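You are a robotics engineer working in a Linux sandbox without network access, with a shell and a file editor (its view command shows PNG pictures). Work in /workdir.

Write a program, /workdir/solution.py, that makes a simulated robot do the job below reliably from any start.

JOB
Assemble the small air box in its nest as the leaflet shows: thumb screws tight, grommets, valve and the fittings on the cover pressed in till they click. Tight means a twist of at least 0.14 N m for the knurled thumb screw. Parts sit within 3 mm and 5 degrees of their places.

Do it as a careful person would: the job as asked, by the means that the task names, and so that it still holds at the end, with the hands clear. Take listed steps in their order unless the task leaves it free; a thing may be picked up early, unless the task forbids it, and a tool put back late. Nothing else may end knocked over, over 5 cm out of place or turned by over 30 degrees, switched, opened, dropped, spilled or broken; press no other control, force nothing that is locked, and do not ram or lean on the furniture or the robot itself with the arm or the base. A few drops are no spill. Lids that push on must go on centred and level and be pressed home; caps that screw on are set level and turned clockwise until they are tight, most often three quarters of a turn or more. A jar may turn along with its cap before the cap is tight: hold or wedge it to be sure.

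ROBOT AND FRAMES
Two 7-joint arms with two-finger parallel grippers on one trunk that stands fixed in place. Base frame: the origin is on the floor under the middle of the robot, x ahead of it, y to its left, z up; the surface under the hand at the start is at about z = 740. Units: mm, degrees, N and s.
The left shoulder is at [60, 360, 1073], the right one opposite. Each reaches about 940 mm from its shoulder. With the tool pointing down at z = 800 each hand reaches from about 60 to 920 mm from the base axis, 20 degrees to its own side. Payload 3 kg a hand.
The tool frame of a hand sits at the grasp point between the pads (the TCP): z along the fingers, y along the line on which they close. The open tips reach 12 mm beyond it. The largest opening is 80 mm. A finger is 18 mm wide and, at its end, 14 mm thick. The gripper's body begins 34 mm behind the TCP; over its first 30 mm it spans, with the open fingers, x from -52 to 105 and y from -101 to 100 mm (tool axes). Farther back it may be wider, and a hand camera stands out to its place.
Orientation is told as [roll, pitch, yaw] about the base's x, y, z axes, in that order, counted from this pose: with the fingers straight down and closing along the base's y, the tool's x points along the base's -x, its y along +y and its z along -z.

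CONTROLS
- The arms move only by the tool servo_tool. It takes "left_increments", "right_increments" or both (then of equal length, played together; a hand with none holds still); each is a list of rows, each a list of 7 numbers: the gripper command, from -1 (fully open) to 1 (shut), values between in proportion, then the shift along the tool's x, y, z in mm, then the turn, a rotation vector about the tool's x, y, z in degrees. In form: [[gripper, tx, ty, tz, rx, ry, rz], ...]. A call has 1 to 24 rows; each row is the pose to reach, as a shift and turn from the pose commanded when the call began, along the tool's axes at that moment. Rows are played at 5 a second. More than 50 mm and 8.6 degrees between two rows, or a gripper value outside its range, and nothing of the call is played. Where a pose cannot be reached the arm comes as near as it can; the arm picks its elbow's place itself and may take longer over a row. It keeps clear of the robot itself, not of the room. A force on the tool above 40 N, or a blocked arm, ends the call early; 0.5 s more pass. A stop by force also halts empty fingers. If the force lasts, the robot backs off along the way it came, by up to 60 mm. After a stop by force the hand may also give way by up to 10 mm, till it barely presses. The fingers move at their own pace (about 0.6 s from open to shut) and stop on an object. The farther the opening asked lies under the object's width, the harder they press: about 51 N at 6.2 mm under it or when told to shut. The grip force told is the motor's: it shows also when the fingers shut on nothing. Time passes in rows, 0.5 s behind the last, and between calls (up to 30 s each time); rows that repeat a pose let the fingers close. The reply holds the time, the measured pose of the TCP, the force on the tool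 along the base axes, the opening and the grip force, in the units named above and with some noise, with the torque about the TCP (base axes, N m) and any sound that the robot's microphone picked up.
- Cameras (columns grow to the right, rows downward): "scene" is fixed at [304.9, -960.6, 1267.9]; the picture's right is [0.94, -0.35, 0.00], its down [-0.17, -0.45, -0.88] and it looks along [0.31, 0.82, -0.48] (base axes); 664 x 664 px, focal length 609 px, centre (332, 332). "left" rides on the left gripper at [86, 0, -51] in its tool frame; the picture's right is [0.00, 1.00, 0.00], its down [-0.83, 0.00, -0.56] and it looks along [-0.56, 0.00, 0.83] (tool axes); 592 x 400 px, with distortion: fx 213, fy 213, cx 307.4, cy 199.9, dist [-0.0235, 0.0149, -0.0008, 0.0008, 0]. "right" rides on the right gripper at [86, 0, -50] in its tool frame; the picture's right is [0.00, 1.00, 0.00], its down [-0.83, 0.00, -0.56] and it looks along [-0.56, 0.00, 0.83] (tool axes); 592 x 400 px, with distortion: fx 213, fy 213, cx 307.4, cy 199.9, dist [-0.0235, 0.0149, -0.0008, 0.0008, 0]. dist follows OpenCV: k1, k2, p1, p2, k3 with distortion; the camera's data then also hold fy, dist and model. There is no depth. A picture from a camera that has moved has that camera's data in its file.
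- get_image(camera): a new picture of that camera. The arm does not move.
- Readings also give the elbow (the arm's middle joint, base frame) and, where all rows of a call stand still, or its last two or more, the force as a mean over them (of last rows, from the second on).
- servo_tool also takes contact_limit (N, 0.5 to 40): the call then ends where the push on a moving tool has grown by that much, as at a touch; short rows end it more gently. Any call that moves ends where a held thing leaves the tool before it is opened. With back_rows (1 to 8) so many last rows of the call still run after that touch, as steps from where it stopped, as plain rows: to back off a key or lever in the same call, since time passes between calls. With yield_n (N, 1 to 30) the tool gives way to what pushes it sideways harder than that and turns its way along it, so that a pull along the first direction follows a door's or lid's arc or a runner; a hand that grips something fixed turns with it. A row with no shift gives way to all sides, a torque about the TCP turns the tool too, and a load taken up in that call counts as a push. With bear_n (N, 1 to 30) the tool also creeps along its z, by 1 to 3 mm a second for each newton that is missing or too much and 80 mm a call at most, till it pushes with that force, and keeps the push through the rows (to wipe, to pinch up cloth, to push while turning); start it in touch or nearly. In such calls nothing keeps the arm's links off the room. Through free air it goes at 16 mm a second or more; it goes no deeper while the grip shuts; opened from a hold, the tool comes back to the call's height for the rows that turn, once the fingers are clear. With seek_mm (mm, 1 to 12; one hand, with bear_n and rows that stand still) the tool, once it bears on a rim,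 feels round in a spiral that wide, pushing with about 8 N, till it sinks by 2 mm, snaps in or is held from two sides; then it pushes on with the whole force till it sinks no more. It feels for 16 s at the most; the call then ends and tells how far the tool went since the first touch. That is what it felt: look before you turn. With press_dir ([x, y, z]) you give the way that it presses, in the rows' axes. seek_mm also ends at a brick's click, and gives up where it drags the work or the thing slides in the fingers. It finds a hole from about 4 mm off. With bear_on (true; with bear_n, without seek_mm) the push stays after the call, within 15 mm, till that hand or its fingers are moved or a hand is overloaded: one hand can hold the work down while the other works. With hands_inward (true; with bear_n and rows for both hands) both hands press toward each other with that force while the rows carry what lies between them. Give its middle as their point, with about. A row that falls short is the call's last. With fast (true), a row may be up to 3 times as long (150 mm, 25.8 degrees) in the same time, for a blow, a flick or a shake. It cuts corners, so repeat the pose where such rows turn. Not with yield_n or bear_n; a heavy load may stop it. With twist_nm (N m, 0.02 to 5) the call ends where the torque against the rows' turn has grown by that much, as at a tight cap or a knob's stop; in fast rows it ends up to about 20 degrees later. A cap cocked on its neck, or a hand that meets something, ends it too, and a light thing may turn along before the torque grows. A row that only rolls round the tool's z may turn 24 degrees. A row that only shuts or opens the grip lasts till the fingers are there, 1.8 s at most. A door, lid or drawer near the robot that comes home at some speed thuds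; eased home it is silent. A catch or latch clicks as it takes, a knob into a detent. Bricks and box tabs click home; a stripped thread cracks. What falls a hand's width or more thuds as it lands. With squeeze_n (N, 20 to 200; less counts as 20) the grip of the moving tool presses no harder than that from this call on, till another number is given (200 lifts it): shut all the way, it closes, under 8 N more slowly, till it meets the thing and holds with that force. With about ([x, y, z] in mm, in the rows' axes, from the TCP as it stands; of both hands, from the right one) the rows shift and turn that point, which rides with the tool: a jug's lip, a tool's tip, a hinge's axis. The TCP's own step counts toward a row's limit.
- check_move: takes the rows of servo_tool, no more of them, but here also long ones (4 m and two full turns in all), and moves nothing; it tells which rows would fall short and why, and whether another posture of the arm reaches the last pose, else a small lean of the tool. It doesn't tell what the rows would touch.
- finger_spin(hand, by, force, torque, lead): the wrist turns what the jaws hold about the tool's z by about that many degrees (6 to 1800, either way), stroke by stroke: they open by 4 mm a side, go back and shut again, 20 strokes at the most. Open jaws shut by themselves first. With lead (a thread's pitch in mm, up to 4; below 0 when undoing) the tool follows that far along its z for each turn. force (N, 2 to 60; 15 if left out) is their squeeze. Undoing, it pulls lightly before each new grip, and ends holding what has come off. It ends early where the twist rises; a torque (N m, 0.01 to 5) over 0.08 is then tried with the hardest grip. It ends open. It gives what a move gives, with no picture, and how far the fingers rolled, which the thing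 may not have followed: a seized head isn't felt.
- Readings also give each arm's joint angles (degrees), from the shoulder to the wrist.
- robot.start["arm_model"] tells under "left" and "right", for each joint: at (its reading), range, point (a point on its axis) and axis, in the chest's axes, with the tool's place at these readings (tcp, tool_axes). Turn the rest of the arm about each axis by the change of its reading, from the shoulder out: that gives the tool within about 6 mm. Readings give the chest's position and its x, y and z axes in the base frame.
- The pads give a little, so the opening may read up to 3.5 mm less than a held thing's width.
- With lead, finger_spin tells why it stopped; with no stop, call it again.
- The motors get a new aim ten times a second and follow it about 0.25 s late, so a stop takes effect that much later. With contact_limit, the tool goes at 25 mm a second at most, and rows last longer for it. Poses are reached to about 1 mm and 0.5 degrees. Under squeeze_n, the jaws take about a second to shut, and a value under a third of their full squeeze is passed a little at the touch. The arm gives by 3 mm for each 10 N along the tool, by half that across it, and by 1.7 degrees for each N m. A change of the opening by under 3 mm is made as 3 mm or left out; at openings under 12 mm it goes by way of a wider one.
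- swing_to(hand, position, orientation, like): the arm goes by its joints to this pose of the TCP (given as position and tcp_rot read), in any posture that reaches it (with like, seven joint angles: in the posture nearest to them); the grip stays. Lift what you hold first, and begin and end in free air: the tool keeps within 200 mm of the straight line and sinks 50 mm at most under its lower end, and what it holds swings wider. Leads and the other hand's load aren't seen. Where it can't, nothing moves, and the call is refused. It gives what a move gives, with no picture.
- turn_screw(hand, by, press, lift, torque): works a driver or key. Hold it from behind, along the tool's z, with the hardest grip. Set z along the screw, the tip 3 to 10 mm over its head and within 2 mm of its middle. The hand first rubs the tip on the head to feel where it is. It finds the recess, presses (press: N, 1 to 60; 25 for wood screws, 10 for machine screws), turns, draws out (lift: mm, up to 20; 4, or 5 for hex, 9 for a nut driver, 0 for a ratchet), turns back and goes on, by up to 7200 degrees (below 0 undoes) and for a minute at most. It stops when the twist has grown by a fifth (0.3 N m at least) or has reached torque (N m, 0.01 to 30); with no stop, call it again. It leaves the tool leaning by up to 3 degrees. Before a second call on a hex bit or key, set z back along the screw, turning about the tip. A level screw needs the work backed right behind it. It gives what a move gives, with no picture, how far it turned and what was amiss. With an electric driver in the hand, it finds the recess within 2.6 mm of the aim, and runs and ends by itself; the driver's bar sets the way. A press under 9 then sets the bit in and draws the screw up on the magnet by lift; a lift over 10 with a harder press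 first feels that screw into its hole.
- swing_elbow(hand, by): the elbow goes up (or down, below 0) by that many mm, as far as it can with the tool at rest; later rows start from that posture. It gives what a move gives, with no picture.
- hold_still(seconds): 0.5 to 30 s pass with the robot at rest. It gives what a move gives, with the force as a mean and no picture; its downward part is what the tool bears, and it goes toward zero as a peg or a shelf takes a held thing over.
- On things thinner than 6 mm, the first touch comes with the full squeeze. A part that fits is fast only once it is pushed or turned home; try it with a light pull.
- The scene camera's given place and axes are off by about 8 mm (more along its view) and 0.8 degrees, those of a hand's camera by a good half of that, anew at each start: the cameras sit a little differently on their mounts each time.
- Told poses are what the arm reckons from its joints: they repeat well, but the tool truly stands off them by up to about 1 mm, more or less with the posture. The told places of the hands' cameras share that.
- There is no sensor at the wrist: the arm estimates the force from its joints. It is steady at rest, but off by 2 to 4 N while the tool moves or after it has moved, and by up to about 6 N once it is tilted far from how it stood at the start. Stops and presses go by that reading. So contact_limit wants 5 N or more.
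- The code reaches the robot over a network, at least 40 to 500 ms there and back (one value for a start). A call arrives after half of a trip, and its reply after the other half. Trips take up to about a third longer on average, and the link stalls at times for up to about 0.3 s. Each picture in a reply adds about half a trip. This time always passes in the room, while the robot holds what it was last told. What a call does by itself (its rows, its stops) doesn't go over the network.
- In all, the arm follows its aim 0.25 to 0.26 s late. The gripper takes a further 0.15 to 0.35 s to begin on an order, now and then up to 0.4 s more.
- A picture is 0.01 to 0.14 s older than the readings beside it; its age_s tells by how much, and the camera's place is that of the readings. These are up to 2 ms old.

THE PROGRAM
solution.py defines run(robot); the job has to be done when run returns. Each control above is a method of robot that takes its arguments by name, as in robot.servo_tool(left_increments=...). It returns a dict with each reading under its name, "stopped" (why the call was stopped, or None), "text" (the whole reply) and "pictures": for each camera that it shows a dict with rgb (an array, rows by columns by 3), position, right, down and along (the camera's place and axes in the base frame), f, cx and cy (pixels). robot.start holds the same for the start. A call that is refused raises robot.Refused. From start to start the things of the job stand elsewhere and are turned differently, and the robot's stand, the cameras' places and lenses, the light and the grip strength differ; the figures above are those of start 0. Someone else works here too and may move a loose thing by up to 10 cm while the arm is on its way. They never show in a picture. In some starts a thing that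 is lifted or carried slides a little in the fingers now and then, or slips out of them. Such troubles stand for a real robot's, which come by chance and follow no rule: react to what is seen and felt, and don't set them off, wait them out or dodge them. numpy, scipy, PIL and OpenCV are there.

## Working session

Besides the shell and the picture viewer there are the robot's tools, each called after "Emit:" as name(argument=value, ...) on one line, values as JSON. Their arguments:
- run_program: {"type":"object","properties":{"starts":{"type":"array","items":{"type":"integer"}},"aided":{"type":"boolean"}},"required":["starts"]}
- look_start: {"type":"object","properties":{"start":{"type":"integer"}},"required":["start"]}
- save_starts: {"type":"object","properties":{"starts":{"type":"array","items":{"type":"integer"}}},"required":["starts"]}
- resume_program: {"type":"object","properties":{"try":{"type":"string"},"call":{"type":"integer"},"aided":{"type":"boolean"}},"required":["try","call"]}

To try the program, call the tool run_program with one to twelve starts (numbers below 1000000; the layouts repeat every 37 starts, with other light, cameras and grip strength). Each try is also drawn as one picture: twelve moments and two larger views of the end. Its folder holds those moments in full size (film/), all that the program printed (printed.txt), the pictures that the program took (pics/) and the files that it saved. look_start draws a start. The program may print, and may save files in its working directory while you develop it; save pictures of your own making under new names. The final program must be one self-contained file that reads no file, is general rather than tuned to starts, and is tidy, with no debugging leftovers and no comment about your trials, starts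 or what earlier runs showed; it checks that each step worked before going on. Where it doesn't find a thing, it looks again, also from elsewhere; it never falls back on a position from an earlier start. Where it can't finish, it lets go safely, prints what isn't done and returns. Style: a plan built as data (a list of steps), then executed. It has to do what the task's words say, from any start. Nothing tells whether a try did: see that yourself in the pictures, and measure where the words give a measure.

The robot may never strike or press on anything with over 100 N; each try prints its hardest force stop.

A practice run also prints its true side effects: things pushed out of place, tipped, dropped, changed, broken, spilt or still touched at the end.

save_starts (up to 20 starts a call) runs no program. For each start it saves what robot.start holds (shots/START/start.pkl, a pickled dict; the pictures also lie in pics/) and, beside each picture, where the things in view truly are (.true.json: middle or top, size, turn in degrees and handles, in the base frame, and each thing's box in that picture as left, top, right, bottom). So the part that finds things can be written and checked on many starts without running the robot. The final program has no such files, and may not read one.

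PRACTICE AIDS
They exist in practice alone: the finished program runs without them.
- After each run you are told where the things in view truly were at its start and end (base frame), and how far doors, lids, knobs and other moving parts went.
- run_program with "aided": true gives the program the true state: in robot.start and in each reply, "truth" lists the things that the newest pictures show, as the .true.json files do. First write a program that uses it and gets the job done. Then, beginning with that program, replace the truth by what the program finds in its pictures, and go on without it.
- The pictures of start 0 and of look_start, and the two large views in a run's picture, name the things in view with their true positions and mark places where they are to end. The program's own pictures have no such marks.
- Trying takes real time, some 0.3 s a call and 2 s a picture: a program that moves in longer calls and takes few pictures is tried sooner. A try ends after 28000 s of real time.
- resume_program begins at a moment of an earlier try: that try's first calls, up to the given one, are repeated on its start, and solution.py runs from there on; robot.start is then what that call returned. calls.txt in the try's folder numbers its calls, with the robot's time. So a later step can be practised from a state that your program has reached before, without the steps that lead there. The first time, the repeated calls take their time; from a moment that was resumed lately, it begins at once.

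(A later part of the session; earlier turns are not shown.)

```bash
cd /workdir && cat src/50_find.py
```

```text
# ------------------------------------------------------------- finding things

# A colour: red, green and blue as shares of the largest, their tolerance, and the range of the largest.
COLOURS = {
    "blue": ((0.36, 0.54, 1), 0.27, 0.0, 2.0),
    "black": ((1, 1, 1), 0.3, 0.0, 0.68),
    "orange": ((1, 0.5, 0.3), 0.22, 0.2, 2.0),
    "red": ((1, 0.33, 0.28), 0.24, 0.15, 2.0),
    "yellow": ((1, 0.78, 0.36), 0.27, 0.15, 2.0),
    "green": ((0.35, 1, 0.5), 0.38, 0.1, 2.0),
    "rubber": ((0.95, 0.95, 1), 0.3, 0.0, 0.72),
    "grey": ((0.93, 0.95, 1), 0.36, 0.0, 2.0),
}
BENCH = (260, 1040, -680, 680)      # where things may lie: the least and greatest x and y


def has_colour(colours, name):
    hue, tolerance, darkest, lightest = COLOURS[name]
    r, g, b = np.moveaxis(colours, -1, 0)
    value = np.maximum(np.maximum(r, g), b)
    miss = sum(((channel + 0.05) / (value + 0.05) - share) ** 2 for channel, share in zip((r, g, b), hue))
    return (miss < tolerance ** 2) & (value >= darkest) & (value <= lightest)


def lattice(box, heights, step):
    return np.stack(np.meshgrid(np.arange(box[0], box[1], step), np.arange(box[2], box[3], step), heights,
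                                indexing="ij"), -1).astype("f4")


def vote(views, points, test):
    """For each point, the share of the views near it in which test(view, pixels) gives 1; -1 abstains."""
    shape, points = points.shape[:-1], points.reshape(-1, 3)
    yes, asked = np.zeros(len(points)), np.full(len(points), 0.25)
    for view in views:
        distance = np.linalg.norm(points - view.eye.astype("f4"), axis=1)
        i = np.flatnonzero(distance < 380)
        uv = view.project(points[i])
        shown = sample(view.free, uv, cv2.INTER_NEAREST) > 0
        i, answers = i[shown], test(view, uv[shown])
        yes[i] += (answers > 0) * (200 / distance[i]) ** 2
        asked[i] += (answers >= 0) * (200 / distance[i]) ** 2
    return (yes / asked).reshape(shape)


def peaks(values, size, least):
    """The indices of the local maxima, the highest first."""
    at = np.argwhere((values == ndimage.maximum_filter(values, size)) & (values > least))
    return at[np.argsort(-values[tuple(at.T)])]


def nearest_views(thing, views, count=6, others=()):
    """The views that show a thing best."""
    def worth(view):
        points = skin[view.shows(skin)]
        for other in others:
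            points = points[~other.hides(points, view.eye)]
        return (len(points) / len(skin)) ** 0.5 / np.linalg.norm(view.eye - thing.middle)

    skin = thing.skin[::len(thing.shape.skin) // 40]
    worths = {view: worth(view) for view in views if np.linalg.norm(view.eye - thing.middle) < 420}
    return [v for v in sorted(worths, key=worths.get, reverse=True)[:count] if worths[v] > 0.3 * max(worths.values())]


def views_by(thing, views):
    return [view for view in views if np.linalg.norm(thing.skin[::9] - view.eye, axis=1).min() < 270]


LARGE = {"housing": ("black", 50), "cover": ("black", 10), "grid": ("black", 5), "filter": ("orange", 20)}


def flat_guesses(kind, views, box=BENCH, step=3.5):
    """Poses at which a large thing, flat on the table, would cover a patch of its colour."""
    colour, height = LARGE[kind]
    shape, points = SHAPES[kind], lattice(box, [TABLE + height], step)
    seen = vote(views, points, lambda view, uv: has_colour(view.colours(uv), colour))[..., 0].astype("f4")
    half, yaws, match = int(shape.radius / step) + 5, np.arange(0, 180, 4.0), []
    for yaw in yaws:
        cells = np.round(shape.skin[shape.skin_colours == ""] @ turn(Z, yaw).T / step).astype(int) + half
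        inside = np.zeros((2 * half + 1,) * 2, "u1")
        inside[cells[:, 0], cells[:, 1]] = 1
        around = cv2.dilate(inside, np.ones((7, 7), "u1")) - inside
        match.append(cv2.filter2D(seen, -1, inside / inside.sum() - around / around.sum(), borderType=cv2.BORDER_CONSTANT))
    return [flat(*points[i, j, 0, :2], TABLE, yaws[np.argmax([m[i, j] for m in match])] + flip)
            for i, j in peaks(np.max(match, 0), 21, 0.05)[:4] for flip in (0, 180)]


def find_large(kind, views, others):
    guesses = [Thing(kind, SHAPES[kind], pose) for pose in flat_guesses(kind, views)
               if all(np.linalg.norm((t.middle - pose[:3, 3])[:2]) > 80 for t in others if t.kind in LARGE)]
    return max((fit(t, nearest_views(t, views, 4), others, (9, 7, 5, 4, 3, 2), RESTING) for t in guesses),
               key=lambda t: t.score, default=None)


def find_station(views):
    """The housing, and its nest with the trays. The cameras' mounts are corrected on them."""
    def blue_behind(pose):
        return vote(views, place(pose, trays), lambda v, uv: has_colour(v.colours(uv), "blue")).mean()

    trays = SHAPES["nest"].skin[SHAPES["nest"].skin_colours == "blue"][::9]
    pose = max(flat_guesses("housing", views), key=blue_behind, default=np.eye(4))
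    station = [Thing(kind, SHAPES[kind], pose) for kind in ("housing", "nest")]
    if blue_behind(pose) < 0.2:
        return station
    calibrate(station, views_by(station[1], views))
    return [Thing(t.kind, t.shape, t.pose, fit(t, nearest_views(t, views, 8), station, (2, 1.5), RESTING).score) for t in station]


def find_leaflet(views, station):
    """The leaflet, which stands behind the trays."""
    guess = Thing("leaflet", SHAPES["leaflet"], station @ flat(0, 240, 0))
    near = [v for v in views if np.linalg.norm(v.eye - place(guess.pose, 40 * Z)) < 330]
    near = sorted(near, key=lambda v: -len(seen_edges(guess, v)[0]))[:6]
    return max((fit(guess.at(guess.pose @ flat(x, y, 0)), near, (), (8, 6, 4, 3, 2, 1.5), RESTING)
                for x in range(-28, 29, 7) for y in range(-12, 13, 6)), key=lambda t: t.score)


SCENERY = ("leaflet", "room")
SMALL = {"cap": "red", "valve": "red", "bung": "yellow", "bush": "yellow", "elbow": "green", "straightener": "grey",
         "grommet": "rubber", "screw": "grey", "baffle": "grey", "sensor": "grey"}
LIKELY, CLEAR = 0.3, 0.37       # the scores at which a part is worth a close look, and at which that look bears it out
SURE = {"grommet": 0.58, "screw": 0.42}     # those at which no better one is sought, if not 0.5
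BEVELLED = {"sensor": 1.2}                  # what makes up for edges that don't show well
NOT_ROUND = ("baffle", "elbow", "sensor")
# The tilts at which a part rests on its side, if not only at 90.
LYING = {"screw": (75, 90), "bush": (80, 90), "grommet": (67, 90), "bung": (62, 98), "baffle": (72, 90),
         "cap": (109,), "straightener": (90, 137)}


def covered(view, things, colour=None):
    """Where the things' pieces (those of one colour, if given) lie in the picture."""
    mask = np.zeros(view.rgb.shape[:2], "u1")
    for thing in things:
        for piece in (p for p in thing.shape.solids if colour is None or (p.colour or "") == colour):
            points = place(thing.pose, piece.wire)
            ahead = (points - view.eye) @ view.pose[:3, 2] > 5
            if ahead.any():
                cv2.fillConvexPoly(mask, cv2.convexHull(np.round(view.project(points[ahead])).astype("i4")), 1)
    return mask


def strange(view, known):
    """1 where the picture shows neither the bare table nor a known thing, 0 where it does, -1 where it can't tell."""
    def morph(mask, how, size):
        return cv2.morphologyEx(mask.astype("u1"), how, cv2.getStructuringElement(cv2.MORPH_ELLIPSE, (size, size))) > 0

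    colours, edges = view.colours(), view.edges()
    black = morph(covered(view, [t for t in known if t.kind in ("housing", "cover")]), cv2.MORPH_ERODE, 9)
    blue, bright = has_colour(colours, "blue"), ~has_colour(colours, "grey") | black & (colours.max(2) > 0.82)
    trays = covered(view, [t for t in known if t.kind == "nest"], "blue")
    plain = covered(view, [t for t in known if t.kind not in (*SMALL, "filter")], "")
    rest = covered(view, [t for t in known if t.kind in (*SMALL, "filter")]) | covered(view, known, "card")
    sharp = (np.hypot(edges[..., 0], edges[..., 1]) > 0.035) & ~morph(trays | plain | rest, cv2.MORPH_DILATE, 9)
    dark = has_colour(colours, "rubber") & morph(sharp, cv2.MORPH_DILATE, 11)
    odd = np.where(trays, ~blue, bright | dark | morph(sharp, cv2.MORPH_CLOSE, 11))
    odd = morph(odd & ~(blue & morph(trays, cv2.MORPH_DILATE, 7)), cv2.MORPH_OPEN, 5)
    hidden = morph(plain, cv2.MORPH_DILATE, 3) & ~(bright & odd) | morph(rest, cv2.MORPH_DILATE, 5)
    return np.where(hidden, -1, odd).astype("i2")


def spots(kind, points, weights):
    """The middles of the places where the weights gather, the fullest first."""
    reach, weights = min(SHAPES[kind].radius, 40), weights.copy()
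    cells = ((points[:, :2] - points[:, :2].min(0, initial=1e9)) / 3 + 0.5).astype(int)
    while weights.sum() > 1:
        mass = np.zeros(cells.max(0) + 1, "f4")
        np.maximum.at(mass, tuple(cells.T), weights)
        mass = cv2.GaussianBlur(mass, (0, 0), reach / 9, borderType=cv2.BORDER_CONSTANT)[tuple(cells.T)]
        if mass.max() < 0.04:
            return
        middle = points[np.argmax(mass)]
        share = weights * (1 - np.sum((points - middle)[:, :2] ** 2, 1) / reach ** 2).clip(1e-9)
        yield share @ points / share.sum()
        weights[np.linalg.norm((points - middle)[:, :2], axis=1) < 0.7 * reach] = 0


def sphere(count):
    k = np.arange(count) + 0.5
    return turn(Z, 137.508 * k) @ turn(Y, np.degrees(np.arccos(1 - 2 * k / count)))


@functools.cache
def turns_of(kind):
    """Ways in which a part may lie, the upright one first, and the weights of its edges as seen from all round."""
    shape, yaws = SHAPES[kind], turn(Z, np.arange(0, 360, 6 if kind == "baffle" else 22.5))
    if kind == "baffle":
        turns = np.concatenate([yaws[:30], *(yaws @ turn(Y, a) for a in LYING[kind]),
                                *(yaws @ turn(X, slant) @ turn(Y, a) for slant in (11, 25) for a in (-75, 0, 75))])
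    elif kind in NOT_ROUND:
        turns = np.concatenate([yaws, (sphere(44)[:, None] @ yaws).reshape(-1, 3, 3)])
    else:
        tilts = LYING.get(kind, (90,)) + (10, 20) * (kind in ("cap", "straightener"))
        turns = np.concatenate([[np.eye(3), turn(Y, 180)], sphere(70), *(turn(Z, np.arange(0, 360, 12)) @ turn(Y, a) for a in tilts)])
    eyes = sphere(200)[:, :, 2]
    weights = np.zeros((len(eyes), len(shape.points)), "f4")
    for row, eye in zip(weights, eyes):
        i, silhouette = shape.outline(shape.middle + 200 * eye)
        row[i] = shape.lengths[i] * np.where(silhouette, 1.0, 0.6)
    return turns, eyes, weights


def guesses_near(kind, centre, floor, views):
    """Poses near a point, between the table and a floor, that put a part's edges on the views' edges; the best first."""
    shape, (turns, eyes, table) = SHAPES[kind], turns_of(kind)
    wide, middle = 3 * round(min(0.45 * shape.radius, 18) / 3), shape.skin.mean(0)
    offsets = (shape.points - middle) @ np.swapaxes(turns, 1, 2)
    tangents = shape.tangents @ np.swapaxes(turns, 1, 2)
    bottom = floor - 21 if floor > TABLE + 21 else TABLE - 2
    shifts = lattice((-wide, wide + 1) * 2, np.arange(bottom + 5, floor + max(30, 0.65 * shape.radius), 3) - centre[2], 3).reshape(-1, 3)
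    lowest = centre[2] + shifts[:, 2] + offsets[..., 2].min(1)[:, None]
    possible = (lowest > bottom) & (lowest < floor + 3)
    shifts, possible = shifts[possible.any(0)], possible[:, possible.any(0)]
    hits, total = np.zeros(possible.shape, "f4"), np.full((len(turns), 1), 15.0)
    for view in views:
        weights = table[np.argmax((view.eye - centre) @ turns @ eyes.T, axis=1)]
        h, i = np.nonzero(weights)
        uv = view.project(centre + offsets[h, i])
        along = view.project(centre + offsets[h, i] + 0.1 * tangents[h, i]) - uv
        slant = np.round(np.arctan2(along[:, 0], -along[:, 1]) * 8 / np.pi).astype(int) % 8
        moves = np.round(view.project(centre + shifts) - view.project(centre)).astype(int)
        low, high = np.floor(uv.min(0)) + moves.min(0), np.ceil(uv.max(0)) + moves.max(0) + 1
        if (high - low).max() > 500:
            continue
        contrast = view.edges(np.dstack(np.meshgrid(*map(np.arange, low, high))))
        size = np.hypot(contrast[..., :1], contrast[..., 1:])
        contrast = cv2.GaussianBlur(contrast * size / (size ** 2 + FAINT ** 2), (0, 0), 0.9)
        strength = contrast @ np.array([(np.cos(a), np.sin(a)) for a in np.arange(8) * np.pi / 4], "f4").T
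        strides = 8 * np.array([1, strength.shape[1]])
        cells, cell = np.unique(np.round(uv - low).astype(int) @ strides + slant, return_inverse=True)
        moves, move = np.unique(moves @ strides, return_inverse=True)
        template = sparse.csr_matrix((weights[h, i], (h, cell)), (len(turns), len(cells)))
        strength = np.maximum(strength, 0.5 * strength)
        hits += np.hstack([template @ strength.take(cells[:, None] + moves[k:k + 32]) for k in range(0, len(moves), 32)])[:, move]
        total += weights.sum(1, keepdims=True)
    merits, guesses = possible * hits / total, []
    worth = merits.max(1) * total[:, 0] ** 0.2
    while len(guesses) < 5 and worth.max() > 0:
        h = np.argmax(worth * (turns[:, 2, 2] > 0.999) if not guesses else worth)
        guesses.append(Thing(kind, shape, frame(centre + shifts[np.argmax(merits[h])] - turns[h] @ middle, turns[h]), merits[h].max()))
        worth[(angle(turns[:, :, 2], turns[h, :, 2]) < 25) & ((kind not in NOT_ROUND) | (angle(turns[:, :, 0], turns[h, :, 0]) < 25))] = 0
    return [t for t in guesses if t.score > max(0.7 * merits.max(), 0.1)]


def guesses_in_holes(kind, centre, others):
    """The part standing in a hole near a point, as deep as it goes."""
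    shape = SHAPES[kind]
    for other, hole in ((t, h) for t in others if t.kind == "nest" for h in t.shape.holes):
        at = hole.high.mean(0)
        if np.linalg.norm((place(other.pose, at) - centre)[:2]) < 0.5 * shape.radius + 5:
            for yaw in (0, 90, 180, 270) if kind in NOT_ROUND else (0,):
                poses = (flat(*at[:2], z, yaw) for z in np.arange(2, at[2] - 4))
                for pose in itertools.islice((T for T in poses if not other.shape.blocks(place(T, shape.skin), 0.5).any()), 1):
                    yield Thing(kind, shape, other.pose @ pose)


def judged(thing, views, others, relief):
    """The thing, its score lowered if little of it shows, if its colour is wrong, or if it couldn't lie so."""
    right = seen = 0
    for view in views:
        points, normals = thing.skin[::3], thing.shape.skin_normals[::3] @ thing.pose[:3, :3].T
        keep = (np.sum(normals * unit(view.eye - points), 1) > 0.3) & view.shows(points)
        for other in others:
            keep[keep] = ~other.hides(points[keep], view.eye)
        colours, own = view.colours(view.project(points[keep])), thing.shape.skin_colours[::3][keep]
        right += sum(has_colour(colours[own == name], name or SMALL[thing.kind]).sum() for name in set(own))
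        seen += keep.sum()
    core = place(thing.pose, thing.shape.skin - 1.7 * thing.shape.skin_normals)
    sunk = np.any([thing.skin[:, 2] < TABLE - 2.5] + [o.shape.blocks(place(inverse(o.pose), core), 0.3) for o in others], 0)
    gaps = thing.skin[:, 2] - relief.at(thing.skin, 2)
    afloat = max(gaps[side * thing.shape.skin[:, 1] > -8].min() for side in SIGNS)
    colour, shown = right / (seen + 1), seen / max(len(views), 1) / len(thing.shape.skin[::3])
    thing.score *= min(1, colour / 0.65) * min(1, shown / 0.16) ** 0.5 * np.exp(-10 * max(sunk.mean() - 0.02, 0) - max(afloat - 3, 0) / 15)
    thing.score *= BEVELLED.get(thing.kind, 1)
    return thing


def at_rest(thing, views, others, relief):
    """The thing in a nearby pose in which it could rest on a level floor, if the views bear that out."""
    axis, found = thing.pose[:3, 2], [thing]
    for lean in (a for a in (0, 180, *LYING.get(thing.kind, [90])) if abs(a - tilt(thing.pose)) < 18):
        across = unit(np.cross(Z, axis + 1e-6 * X))
        rest = thing.at(twisted(thing.pose, turn(across, lean - tilt(thing.pose)), thing.middle))
        drop = np.min(rest.skin[:, 2] - relief.at(rest.skin))
        for aside in (0, -3, 3) if thing.kind in ("screw", "bush") and 0 < lean < 180 else (0,):
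            guess = rest.at(shifted(rest.pose, aside * across - drop * Z * (abs(drop) < 4)))
            found.append(judged(fit(guess, views, others, (3, 2, 2, 1.5), RESTING if abs(drop) < 4 else LEVEL),
                                views, others, relief))
    return max(found, key=lambda t: t.score * (0.83 if t is thing else 1))


def best_near(kind, centre, views, known, relief):
    """A part's best pose near a point."""
    probe = Thing(kind, SHAPES[kind], frame(centre - SHAPES[kind].middle + 6 * Z))
    others = [t for t in known if np.linalg.norm(t.middle - centre) < t.shape.radius + 50]
    views = nearest_views(probe, views, 6, others)
    guesses = guesses_near(kind, centre, min(relief.at(centre, 12), centre[2] + 8), views[:4])
    found = [fit(t, views, others, (4, 3, 2, 1.5)) for t in guesses] \
        + [fit(t, views, others, (2, 1.5), LEVEL) for t in guesses_in_holes(kind, centre, others)]
    best = max((judged(t, views, others, relief) for t in found), key=lambda t: t.score, default=probe)
    return at_rest(best, views, others, relief) if best.score > 0.2 else best


def with_bush(grommet, views, others):
    """A grommet that has sprung from its ear may still bear its bush, whose head looks much like its own stem."""
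    head = turn(Z, np.arange(0, 360, 45)) @ (4, 0, 22.5)
    for pose in (grommet.pose, grommet.pose @ frame(28.1 * Z, turn(Y, 180))):
        if vote(views, place(pose, head), lambda view, uv: has_colour(view.colours(uv), "yellow")).mean() > 0.35:
            pair = fit(Thing("grommet", SHAPES["bushed grommet"], pose), views, others, (3, 2, 1.5))
            if pair.score > 0.8 * grommet.score:
                return pair
    return grommet


def comb(known, box):
    """Points all over the large things in a region, from its middle outward."""
    points = lattice(box, [8], 13).reshape(-1, 3)
    points = points[np.argsort(np.linalg.norm(points - points.mean(0), axis=1))]
    points = points[Relief(t for t in known if t.kind in LARGE).at(points, 10) > TABLE]
    return points + Relief(known).at(points)[:, None] * Z


def find_small(wanted, views, known, box, refuted=(), sought=None):
    """The small parts in a region, but for the refuted ones; wanted tells how many of each kind there are at most.
    If one kind is sought, it is also tried on the large things, where it may not stand out, and the others must show well."""
    def mark(view, uv):
        return sample(marks[view], uv, cv2.INTER_NEAREST)

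    def coloured(view, uv):
        return np.where(mark(view, uv) > 0, has_colour(view.colours(uv), SMALL[kind]), mark(view, uv))

    def is_new(thing, taken):
        taken = taken + [t for t in refuted if t.kind == kind and thing.score < max(t.score + 0.08, 0.48)]
        return all(np.linalg.norm(t.middle - thing.middle) > 11 for t in taken)

    relief, points = Relief(known), lattice(box, [7, 13, 20, 45], 3.0)
    points[..., 2] += relief.at(points) * (1, 1, 1, 0) + (0, 0, 0, TABLE)      # the last is for parts that stand up
    points = points[(points[..., 2] > relief.at(points)) & (Relief(t for t in known if t.kind in SCENERY).at(points) == TABLE)]
    marks, found = {view: strange(view, known) for view in views}, []
    points = points[vote(views, points, mark) > 0.3]
    for kind in sorted((k for k in wanted if wanted[k]), key=lambda k: k != sought):
        weights = vote(views, points, coloured) ** 3 * np.where(points[:, 2] == TABLE + 45, {"screw": 3, "baffle": 1}.get(kind, 0), 1)
        tries = [(centre, LIKELY if sought in (None, kind) else 0.45)
                 for centre in itertools.islice(spots(kind, points, weights), wanted[kind] + 20)]
        guesses, best = [], []
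        for centre, least in tries + [(centre, CLEAR) for centre in comb(known, box) if kind == sought]:
            guesses += [t for t in [best_near(kind, centre, views, known + found, relief)] if t.score > least]
            best = []
            for thing in sorted(guesses, key=lambda t: -t.score):
                best += [thing] * is_new(thing, found + best)
            if sum(t.score > SURE.get(kind, 0.5) for t in best) >= wanted[kind]:
                break
        for thing in best[:wanted[kind]]:
            found.append(thing)
            points = points[thing.shape.depth(place(inverse(thing.pose), points)) < -7]
    return found
```

```bash
cd /workdir && cat src/65_bench.py && cat tools/looks.py
```

```text
# ------------------------------------------------------------------ the bench

OPTICS = np.array([(0, 1, 0), (-0.83, 0, -0.56), (-0.56, 0, 0.83)])     # a hand camera's right, down and along
SIGHT = turn(Y, -20) @ Z        # the middle of what it sees beyond the fingers
HAND = np.vstack([BODY[::3], finger_points(80)[::9], finger_points(12)[::9]])
HEADROOM = 66                   # an empty hand travels this far over the table at least, clear of anything not yet seen
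LOW = 24                        # a load travels this far over the bare table
ROUNDABOUTS = ([], [(-215, -135)], [(215, -135)], [(-215, -135), (150, -135)], [(215, -135), (-150, -135)],
               [(-215, 65)], [(215, 65)], [(0, -150)])      # points by way of which it may go, in the housing's frame
FIXED = ("housing", "nest", *SCENERY)
PATIENCE = 7200                 # seconds after which the job is given up


def viewpoint(eye, yaw, lean):
    R = turn(Z, yaw) @ turn(Y, lean) @ DOWN
    return frame(eye - R @ CAMERA, R)


class Bench:
    """What is known of the things on the bench, and the means to get about among them and to look at them."""

    def __init__(self, robot, wanted):
        self.wanted, self.heard = wanted, Hearing()
        self.arms = [Arm(robot, side, self.heard) for side in ("left", "right")]
        self.things, self.fitted, self.refuted, self.last_seen = [], {}, [], {}
        self.obscure = set()        # kinds of which the whole bench has shown no clear one

    @property
    def whole(self):
        x, y = self.the("housing").pose[:2, 3]
        return x - 290, x + 380, y - 590, y + 500

    @property
    def overdue(self):
        return max(arm.reply["t"] for arm in self.arms) > PATIENCE

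    def around(self, point, reach):
        """The part of the table within reach of a point."""
        x, y = self.the("housing").pose[:2, 3]
        return max(point[0] - reach, x - 348), min(point[0] + reach, x + 430), max(point[1] - reach, y - 735), min(point[1] + reach, y + 735)

    def the(self, kind):
        return next(t for t in self.things if t.kind == kind)

    def loose(self, kind=None):
        return [t for t in self.things if t.kind not in FIXED and t not in self.fitted.values() and kind in (None, t.kind)]

    def missing(self, kind):
        return max(self.wanted[kind] - sum(t.kind == kind for t in self.things), 0)

    def beside(self, thing):
        return [t for t in self.things if t is not thing and np.linalg.norm(t.middle - thing.middle) < t.shape.radius + thing.shape.radius + 50]

    def relief(self, *without):
        return Relief(t for t in self.things if t not in without)

    def nearer_arm(self, point):
        return self.arms[int(point[1] < self.the("housing").pose[1, 3])]

    def other(self, arm):
        return self.arms[arm is self.arms[0]]

    @staticmethod
    def clear(poses, points, relief):
        lowest = np.min(poses[:, 2, :3] @ points.T, 1) + poses[:, 2, 3]
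        return (relief.spare(poses, points, 24) > 12) & (lowest > TABLE + HEADROOM)

    def high_ways(self, arm, goal, points, relief):
        """Ways from over the hand to over a goal at one height, the lowest first."""
        detour = frame((450, (arm.pose[1, 3] + goal[1, 3]) / 2, 0), DOWN)
        for via, height in itertools.product(([], [detour]), np.arange(TABLE + HEADROOM, 1100, 15)):
            corners = [raised(T, max(height - T[2, 3], 0)) for T in (arm.pose, *via, goal)]
            poses = np.array(corners[:1] + [T for pair in itertools.pairwise(corners) for T in arm.chain.sweep(*pair)])
            if self.clear(poses, points, relief).all():
                yield poses

    def low_ways(self, arm, goal, points, relief):
        """Slow ways that keep close over the bench, those first on which a load has least far to fall."""
        ways = []
        for via in ROUNDABOUTS:
            via = [place(self.the("housing").pose, (*point, 50)) for point in via]
            poses = np.array([arm.pose] + arm.chain.sweep(arm.pose, goal, via, 20))
            over_table, rows = Relief().spare(poses, points, 0), np.arange(len(poses))
            needed = poses[:, 2, 3] + np.maximum(12 - relief.spare(poses, points, 24), LOW - over_table)
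            needed[[0, -1]] = np.maximum(needed, poses[:, 2, 3])[[0, -1]]
            lifts = np.max(needed - 14 * abs(rows - rows[:, None]), 1) - poses[:, 2, 3]
            ways.append((np.sum((over_table + lifts) ** 2), shifted(poses, lifts[:, None] * Z)))
        yield from (poses for _, poses in sorted(ways, key=lambda way: way[0]))

    def cross(self, arm, goal, opening):
        """Up, across and down."""
        room = arm, goal, np.vstack([HAND, arm.held.skin[::5]]) if arm.held else HAND, self.relief()
        ways = self.high_ways(*room), self.low_ways(*room)
        for poses in itertools.chain(*(ways[::-1] if arm.held else ways)):
            up, down = between(arm.pose, poses[0], 30), between(poses[-1], goal, 30)
            if arm.chain.can_follow([arm.pose, *up, *poses, *down]):
                if poses[0, 2, 3] > arm.pose[2, 3] + 0.1:
                    arm.follow(up)
                arm.raise_elbow()
                return arm.follow([*poses[1:], *[poses[-1], *down] * int(poses[-1, 2, 3] > goal[2, 3] + 0.1)], opening)
        raise Setback(f"no way for the {arm.side} hand")

    def go(self, arm, goal, opening=None):
        """Takes the hand to a goal. An arm that is stuck at its limits starts again from home."""
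        try:
            self.cross(arm, goal, opening)
        except Setback as setback:
            if isinstance(setback, Lost) or "out of reach" not in arm.trouble and arm.chain.leeway(arm.pose[None])[0] > 3:
                raise
            arm.unwind()
            self.cross(arm, goal, opening)

    def park(self, arm):
        if not arm.parked:
            self.go(arm, arm.home, 80)
            if abs(arm.joints[2]) > 45:
                arm.unwind()

    def travel(self, arm, goal, opening=None):
        """One arm works at a time: the other makes way first. An arm whose shoulder has wound up goes by way of home."""
        self.park(self.other(arm))
        if abs(arm.joints[2]) > 110 and not arm.held:
            self.park(arm)
        self.go(arm, goal, opening)

    def look_round(self, arm, points, distances, count, relief):
        """So many pictures that show the points well and from different sides."""
        cells = np.unique(np.round((points - points.mean(0))[:, :2] / (0.45 * distances[0])), axis=0, return_inverse=True)[1].ravel()
        aims = np.array([points[cells == k].mean(0) for k in range(cells.max() + 1)])
        R = (turn(Z, np.arange(0, 360, 30))[:, None] @ turn(Y, np.array([-25, -8, 10])) @ DOWN).reshape(-1, 3, 3)
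        tools = np.concatenate([frame(aims[:, None] - R @ (CAMERA + d * SIGHT), R).reshape(-1, 4, 4) for d in distances])
        tools = tools[(arm.chain.solve(tools)[1] > 8) & self.clear(tools, HAND, self.relief())]
        postures, points = arm.chain.solve(np.concatenate([tools, [arm.pose]]))[0], points.astype("f4")
        rays = points - (tools[:, None, :3, :3] @ CAMERA + tools[:, None, :3, 3]).astype("f4")
        right, down, along = np.moveaxis(rays @ (tools[:, :3, :3] @ OPTICS.T).astype("f4"), -1, 0)
        shown = (abs(right) < 1.05 * along) & (down > -0.8 * along) & (down < 0.22 * along)
        for share in (0.03, 0.06, 0.1, 0.15, 0.21, 0.28, 0.4):
            shown &= relief.at(points - share * rays) < points[:, 2] - share * rays[..., 2]
        worth, rays = shown * np.minimum(distances[0] / np.linalg.norm(rays, axis=-1), 1) ** 2, unit(rays)
        gains, chosen = worth / (1 + abs(postures[:-1] - postures[-1]).max(1, keepdims=True) / 500).astype("f4"), []
        while len(chosen) < count and gains.any():
            chosen.append(np.argmax(gains.sum(1)))
            gains *= 1 - worth[chosen[-1]] * (0.3 + 0.7 * np.sum(rays * rays[chosen[-1]], -1).clip(0) ** 6)
            gains[chosen[-1]] = 0
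        views, here = [], -1
        while chosen:
            here = min(chosen, key=lambda c: max(gap(arm.pose, tools[c])[0] / 5, *abs(postures[c] - postures[here])))
            chosen.remove(here)
            with contextlib.suppress(Setback):
                self.travel(arm, tools[here], 80)
                views.append(arm.look())
        return views

    def look_over(self, box, distance, count, arms):
        """Pictures of a region, each arm taking the part on its side."""
        relief, points = self.relief(), lattice(box, [8], distance / 6).reshape(-1, 3).astype(float)
        points = points[Relief(t for t in self.things if t.kind in SCENERY).at(points, 10) == TABLE]
        points[:, 2] += relief.at(points)
        shares = [points[[len(arms) == 1 or self.nearer_arm(p) is arm for p in points]] for arm in arms]
        return [view for arm, share in zip(arms, shares) if len(share)
                for view in self.look_round(arm, share, (distance, 1.3 * distance), round(count * len(share) / len(points)), relief)]

    def survey(self):
        """Finds the nest, corrects the cameras on it, and finds the parts."""
        views = []
        for arm, ys in ((self.arms[1], (-140, 30)), (self.arms[0], (300, 120)), (self.arms[1], (-330, -60))):
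            for x, y in ((470, ys[0]), (600, ys[0]), (600, ys[1]), (470, ys[1])):
                self.travel(arm, viewpoint((x, y, TABLE + 220), 0, 15), 80)
                views.append(arm.look())
            station = find_station(views)
            if station[1].score > LIKELY:
                break
        else:
            raise Setback("the housing is not to be seen")
        self.things = station + [Thing("room", SHAPES["room"], station[0].pose)] \
            + [Thing("leaflet", SHAPES["leaflet"], station[0].pose @ flat(x, 230, 0)) for x in (-28, 28)]
        views += self.look_over(self.whole, 225, 40, self.arms[::-1])
        calibrate(station, views_by(station[1], views))
        self.the("room").pose, leaflet = station[0].pose, find_leaflet(views, station[0].pose)
        if leaflet.score > LIKELY:      # or else all the space in which it may stand is kept clear of
            self.things[3:] = [leaflet]
        self.take_stock(views, self.whole)

    def take_stock(self, views, box, sought=None):
        """Forgets the loose things that pictures of a region don't bear out, and looks in them for those that are missing."""
        for thing in self.loose():
            inside = np.all((box[::2] < thing.middle[:2] - 10) & (thing.middle[:2] + 10 < box[1::2]))
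            if inside and self.measured(thing, views).score < (LIKELY if thing.kind in LARGE else CLEAR):
                self.forget(thing)
        for kind in (k for k in LARGE if k in self.wanted and self.missing(k)):
            thing = find_large(kind, views, self.things)
            if thing and thing.score > LIKELY:
                self.things.append(thing)
        self.things += find_small({k: self.missing(k) for k in SMALL}, views, self.things, box, self.refuted, sought)

    def measured(self, thing, views):
        """A loose thing as new pictures show it."""
        others = self.beside(thing)
        views = nearest_views(thing, views, 5, others)
        if thing.kind in LARGE:
            return fit(thing, views, others, (9, 6, 4, 3, 2, 1.5))
        relief = self.relief(thing)
        best, centre = at_rest(judged(fit(thing, views, others), views, others, relief), views, others, relief), thing.skin.mean(0)
        for _ in range(2):      # it may have rolled a little
            best = max(best, best_near(thing.kind, centre, views, others, relief), key=lambda t: t.score)
            if best.score > 0.5 or np.linalg.norm(best.skin.mean(0) - centre) < 3:
                break
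            centre = best.skin.mean(0)
        return with_bush(best, views, others) if best.shape is SHAPES["grommet"] else best

    def forget(self, thing):
        self.things.remove(thing)
        self.last_seen[thing.kind] = thing.middle

    def refute(self, thing):
        self.forget(thing)
        self.refuted.append(thing)

    def examine(self, arm, thing):
        """Has a close look at a loose thing, and at what stands beside it. False if that doesn't bear it out."""
        distances = np.array((150, 190, 240) if thing.shape.radius > 50 else (125, 155, 195, 250))
        seen, views, least = thing, [], LIKELY if thing.kind in self.obscure or thing.kind in LARGE else CLEAR
        for count, farther in ((3, 0), (4, 12)):
            views += self.look_round(arm, seen.skin[::len(seen.skin) // 30], distances + farther, count, self.relief(thing))
            seen = self.measured(thing, views)
            if not 0.27 < seen.score < 0.46:
                break
        for other in set(self.beside(thing)) & set(self.loose()):
            other.pose = self.sighted(other, views).pose
        if seen.score < least:
            self.refute(thing)
            return False
        thing.shape, thing.pose, thing.score = seen.shape, seen.pose, seen.score
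        for other in self.loose():      # two things can't be in one place
            if other is not thing and thing.shape.depth(place(inverse(thing.pose), other.middle[None])) > 1:
                self.forget(other)
        return True

    def sighted(self, thing, views):
        """A thing whose pose is known well, as the hand sees it from where it is now."""
        seen = fit(thing, views, self.beside(thing), (4, 3, 2, 1.5), NEARLY, thing)
        return seen if seen.score > LIKELY and gap(seen.pose, thing.pose)[0] < 4 else thing

    def search(self, kind):
        """Looks for a part, first where one was last seen and then all over the bench. Pauses after each patch."""
        origin = self.the("housing").middle
        last = self.last_seen.get(kind, origin)
        patches = [origin + (x, y, 0) for x in (-200, 30, 260) for y in range(-520, 521, 260)]
        for middle in [last] * (kind in self.last_seen) + sorted(patches, key=lambda p: np.linalg.norm(p - last)):
            if self.overdue:
                raise DeadEnd(f"the search for the {kind} takes too long")
            box = self.around(middle, 150)
            self.take_stock(self.look_over(box, 175, 8, [self.nearer_arm(middle)]), box, kind)
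            yield
from dev import *
import json
def looks(run):
    d=sorted(glob.glob(f'/workdir/runs/{run}*'))[0]; out=[]
    with open(d+'/looks.pkl','rb') as f:
        while True:
            try: x=pickle.load(f)
            except EOFError: break
            x['dir']=d; out.append(x)
    P=sorted((p for p in glob.glob(d+'/pics/*.png') if re.search(r'/\d+_(left|right).png',p) and '/000_' not in p),key=lambda p:int(p.split('/')[-1].split('_')[0]))
    for x,p in zip(out,P[max(len(P)-len(out),0):] if len(P)>len(out)+1 else P): x['png']=p
    return out
def view_of(x,mount=None):
    p=x['png']; j=json.load(open(p[:-4]+'.json')); j['rgb']=cv2.imread(p)[...,::-1].copy()
    v=View(j,rig_of(x['mount']) if mount is None else mount,x['tool'],x['opening']); v.call=x['call']; v.who=x['who']; v.side=x['side']
    if 'told' in x: v.told=x['told']
    return v
def things_of(x): return [Thing(k,SHAPES[k],T.astype(float),1) for k,T in x['things'] for k in [k.replace('trays','nest')]]
def held_of(x): return x['held'] and Thing(x['held'][0],SHAPES[x['held'][0]],shifted(x['tool'],rig_of(x['mount']).offset)@x['held'][1])
def dT(T):
    R=T[:3,:3]; l=angle(R[:,2],-Z); return f"{'u' if R[2,0]>0 else 'd'}{l:.0f}"+(f"r{abs(angle(R[:,1],Z)-90):.0f}" if abs(R[2,1])>.1 else '')+f"y{heading(T@frame(R=DOWN)):.0f}"
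def dway(r): return r and ' > '.join(f'{"LR"[m.arm]}{"*"*m.start.pinched} w{m.width:.0f}/{m.opening:.0f} {dT(m.take)}-{dT(m.give)} t{tilt(m.end.thing.pose):.0f}{"H"*bool(m.end.seat)} ({m.effort:.1f}/{m.price:.1f})' for m in r)
def fake_job(start,things):
    j=Job(SimpleNamespace(start=start),Counter(s.seat.kind for s in PLAN if s.action is Job.fit_part)); j.things=things; return j
def job_at(run,call):
    x=[x for x in looks(run) if x['call']<=call][-1]; return fake_job(pickle.load(open(sorted(glob.glob(x['dir']+'/state*.pkl'))[0],'rb'))['start'],things_of(x))
def dsite(s):
    p=(s.prices+s.grasps[2]).min(0); out={}
    for k in np.argsort(p):
        if p[k]<np.inf: G=s.grasps[0][k]; out.setdefault((round(s.grasps[1][k]),round(np.degrees(np.arctan2(G[2,0],-G[2,2])))),round(p[k],1))
    return ' '.join(f'w{w}a{a}:{v}' for (w,a),v in sorted(out.items()))
```

```bash
cd /workdir && cat tools/dev.py | head -60; cat tools/at.py; grep -n "cap" src/25_parts.py; ls runs | tail -12
```

```text
import sys,pickle,glob,time,re; sys.path.insert(0,'/workdir/tools')
from mont import mont
for _f in sorted(glob.glob('/workdir/'+__import__('os').environ.get('SRC','src')+'/[1-8]*.py')): exec(compile(open(_f).read(),_f,'exec'))
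np.set_printoptions(precision=2,suppress=True,linewidth=170)
def load_views(path,mounts=None):
    mounts=mounts or {'left':Rig(),'right':Rig()}; out=[]
    for d in pickle.load(open(path,'rb')):
        v=View(d,mounts[d['side']],frame(d['p'],d['Rt']),d['w']); v.tag=d['tag']; v.side=d['side']; v.raw=d; out.append(v)
    return out,mounts
def overlay(view,things,others=(),focus=None,size=300,pad=1.35,gain=1.0,s=None):
    t=focus or things[0]; uv=view.project(t.skin); uv=uv.clip([0,0],view.rgb.shape[1::-1]); c=(uv.min(0)+uv.max(0))/2; h=max(np.ptp(uv,axis=0).max()/2*pad,12)
    if s: c=np.array(view.rgb.shape[1::-1])/2; k=s; sz=(int(2*c[0]*s),int(2*c[1]*s))
    else: k=size/2/h; sz=(size,size)
    M=np.array([[k,0,sz[0]/2-k*c[0]],[0,k,sz[1]/2-k*c[1]]])
    im=cv2.warpAffine((255*(view.rgb[...,::-1]/255.)**(1/gain)).astype('u1'),M,sz,flags=cv2.INTER_CUBIC)
    for t in things:
        i,w=seen_edges(t,view,[o for o in list(others)+list(things) if o is not t])
        for p in view.project(place(t.pose,t.shape.points[i]))@M[:,:2].T+M[:,2]:
            cv2.circle(im,tuple(np.round(p*8).astype(int)),7,(255,0,255) if t.kind in('elbow',) else (0,255,0),-1,cv2.LINE_AA,3)
    return im
def near_views(t,views,k=8,dmax=260):
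    l=[(np.linalg.norm(v.eye-t.middle),n) for n,v in enumerate(views) if v.shows(t.skin[::7]).mean()>(0.8 if t.shape.radius<45 else 0.4)]
    return [views[n] for d,n in sorted(l)[:k] if d<dmax]
class D:
    def __init__(s,d): s.__dict__.update(d)
def refine(models,reaches=(4,3,3,2,2,1.5,1.5),mounts=(),pr=1.0,quiet=False):
    """models: list of (make,P,fixed,step,[(thing,views,stiff,others)]). Optimises dimensions, poses and (optionally) mounts."""
    from scipy.spatial import cKDTree
    for reach in reaches:
        prior=[]; blocks=[]
        for make,P,fixed,step,inst in models:
            keys=[k for k in P if k not in fixed]
            raw=lambda P:np.vstack([p.edges(step) for p in make(D(P)) if p.drawn])
            sh=Shape(make(D(P)),step); r0=raw(P); idx=cKDTree(r0[:,:12]).query(np.c_[sh.points,sh.tangents,sh.face1,sh.face2])[1]; dP=[]
            for k in keys:
                for e in (1e-5,-1e-5):
                    r=raw({**P,k:P[k]+e})
                    if len(r)==len(r0): break
                dP.append((r[idx,:3]-r0[idx,:3])/e if len(r)==len(r0) else 0*sh.points)
            dP=np.stack(dP,-1) if keys else np.zeros((len(idx),3,0))
            k0=len(prior); prior+=[pr]*len(keys); ii=[]
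            for t,vs,s,o in inst: t.shape=sh; ii.append(len(prior)); prior+=list(s)
            blocks.append((keys,dP,k0,ii))
        m0=len(prior); prior+=([.5]*3+[20.]*3)*len(mounts); prior=np.array(prior); rows=[]
        for (make,P,fixed,step,inst),(keys,dP,k0,ii) in zip(models,blocks):
            for (t,vs,_,oth),n in zip(inst,ii):
                for v in vs:
                    i,w=seen_edges(t,v,oth)
                    if len(i)<6: continue
                    pts,sl,off,st=match_edges(t,v,i,reach); J=np.zeros((len(i),len(prior)),'f4'); J[:,n:n+6]=motion_rows(pts,sl,t.middle)
                    J[:,k0:k0+len(keys)]=np.einsum('ni,nik->nk',sl@t.pose[:3,:3],dP[i])
                    for j,m in enumerate(mounts):
                        if v.mount is m: J[:,m0+6*j:m0+6*j+6]=-motion_rows(place(inverse(v.pose),pts),sl@v.pose[:3,:3],0)
                    rows.append((J,off,w*st))
        J,off,w=map(np.concatenate,zip(*rows)); x=robust_solve(J,off,w,max(.7*reach,1),prior)
        for (make,P,fixed,step,inst),(keys,dP,k0,ii) in zip(models,blocks):
            for (t,_,_,_),n in zip(inst,ii): t.pose=nudged(t.pose,x[n:n+6],t.middle)
            for k,d in zip(keys,x[k0:]): P[k]+=d
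        for j,m in enumerate(mounts): m[:]=m@nudged(np.eye(4),x[m0+6*j:m0+6*j+6],np.zeros(3))
    for make,P,fixed,step,inst in models:
from looks import *
# at.py RUN C0 C1 x,y,z [half] [n] : crops round a point from the pictures of calls C0..C1
run,c0,c1=sys.argv[1],int(sys.argv[2]),int(sys.argv[3]); p=np.array([float(a) for a in sys.argv[4].split(',')]); half=float(sys.argv[5]) if len(sys.argv)>5 else 35; n=int(sys.argv[6]) if len(sys.argv)>6 else 8
V=[view_of(x) for x in looks(run) if c0<=x['call']<=c1]
V=sorted(sorted([v for v in V if v.shows(p[None]).all()],key=lambda v:np.linalg.norm(v.eye-p))[:n],key=lambda v:v.call); out=[]
for v in V:
    u=v.project(p[None])[0]; k=160/(half*213/np.linalg.norm(v.eye-p))
    im=cv2.warpAffine((255*(v.rgb[...,::-1]/255.)**(1/1.5)).astype('u1'),np.array([[k,0,160-k*u[0]],[0,k,160-k*u[1]]]),(320,320),flags=cv2.INTER_CUBIC)
    cv2.putText(im,f"{v.call} {np.linalg.norm(v.eye-p):.0f}",(2,14),0,0.5,(0,255,255),1); out.append(im)
mont(out,4,'v/b.png',1)
104:    "cap": Shape(lathe((1.5, 55.1), (12, 51.1), (26.2, 41.3))),
084_start600139
084_start600175
085_start188
085_start189
085_start190
085_start191
085_start192
085_start193
085_start194
085_start195
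085_start196
085_start197
```

```bash
cd /workdir && export OMP_NUM_THREADS=1 OPENBLAS_NUM_THREADS=1 && python tools/at.py runs/085_start192 1561 2200 789,-449,761 60 8
```

```text
Traceback (most recent call last):
  File "/workdir/tools/at.py", line 4, in <module>
    V=[view_of(x) for x in looks(run) if c0<=x['call']<=c1]
                           ~~~~~^^^^^
  File "/workdir/tools/looks.py", line 4, in looks
    d=sorted(glob.glob(f'/workdir/runs/{run}*'))[0]; out=[]
      ~~~~~~~~~~~~~~~~~~~~~~~~~~~~~~~~~~~~~~~~~~^^^
IndexError: list index out of range
```

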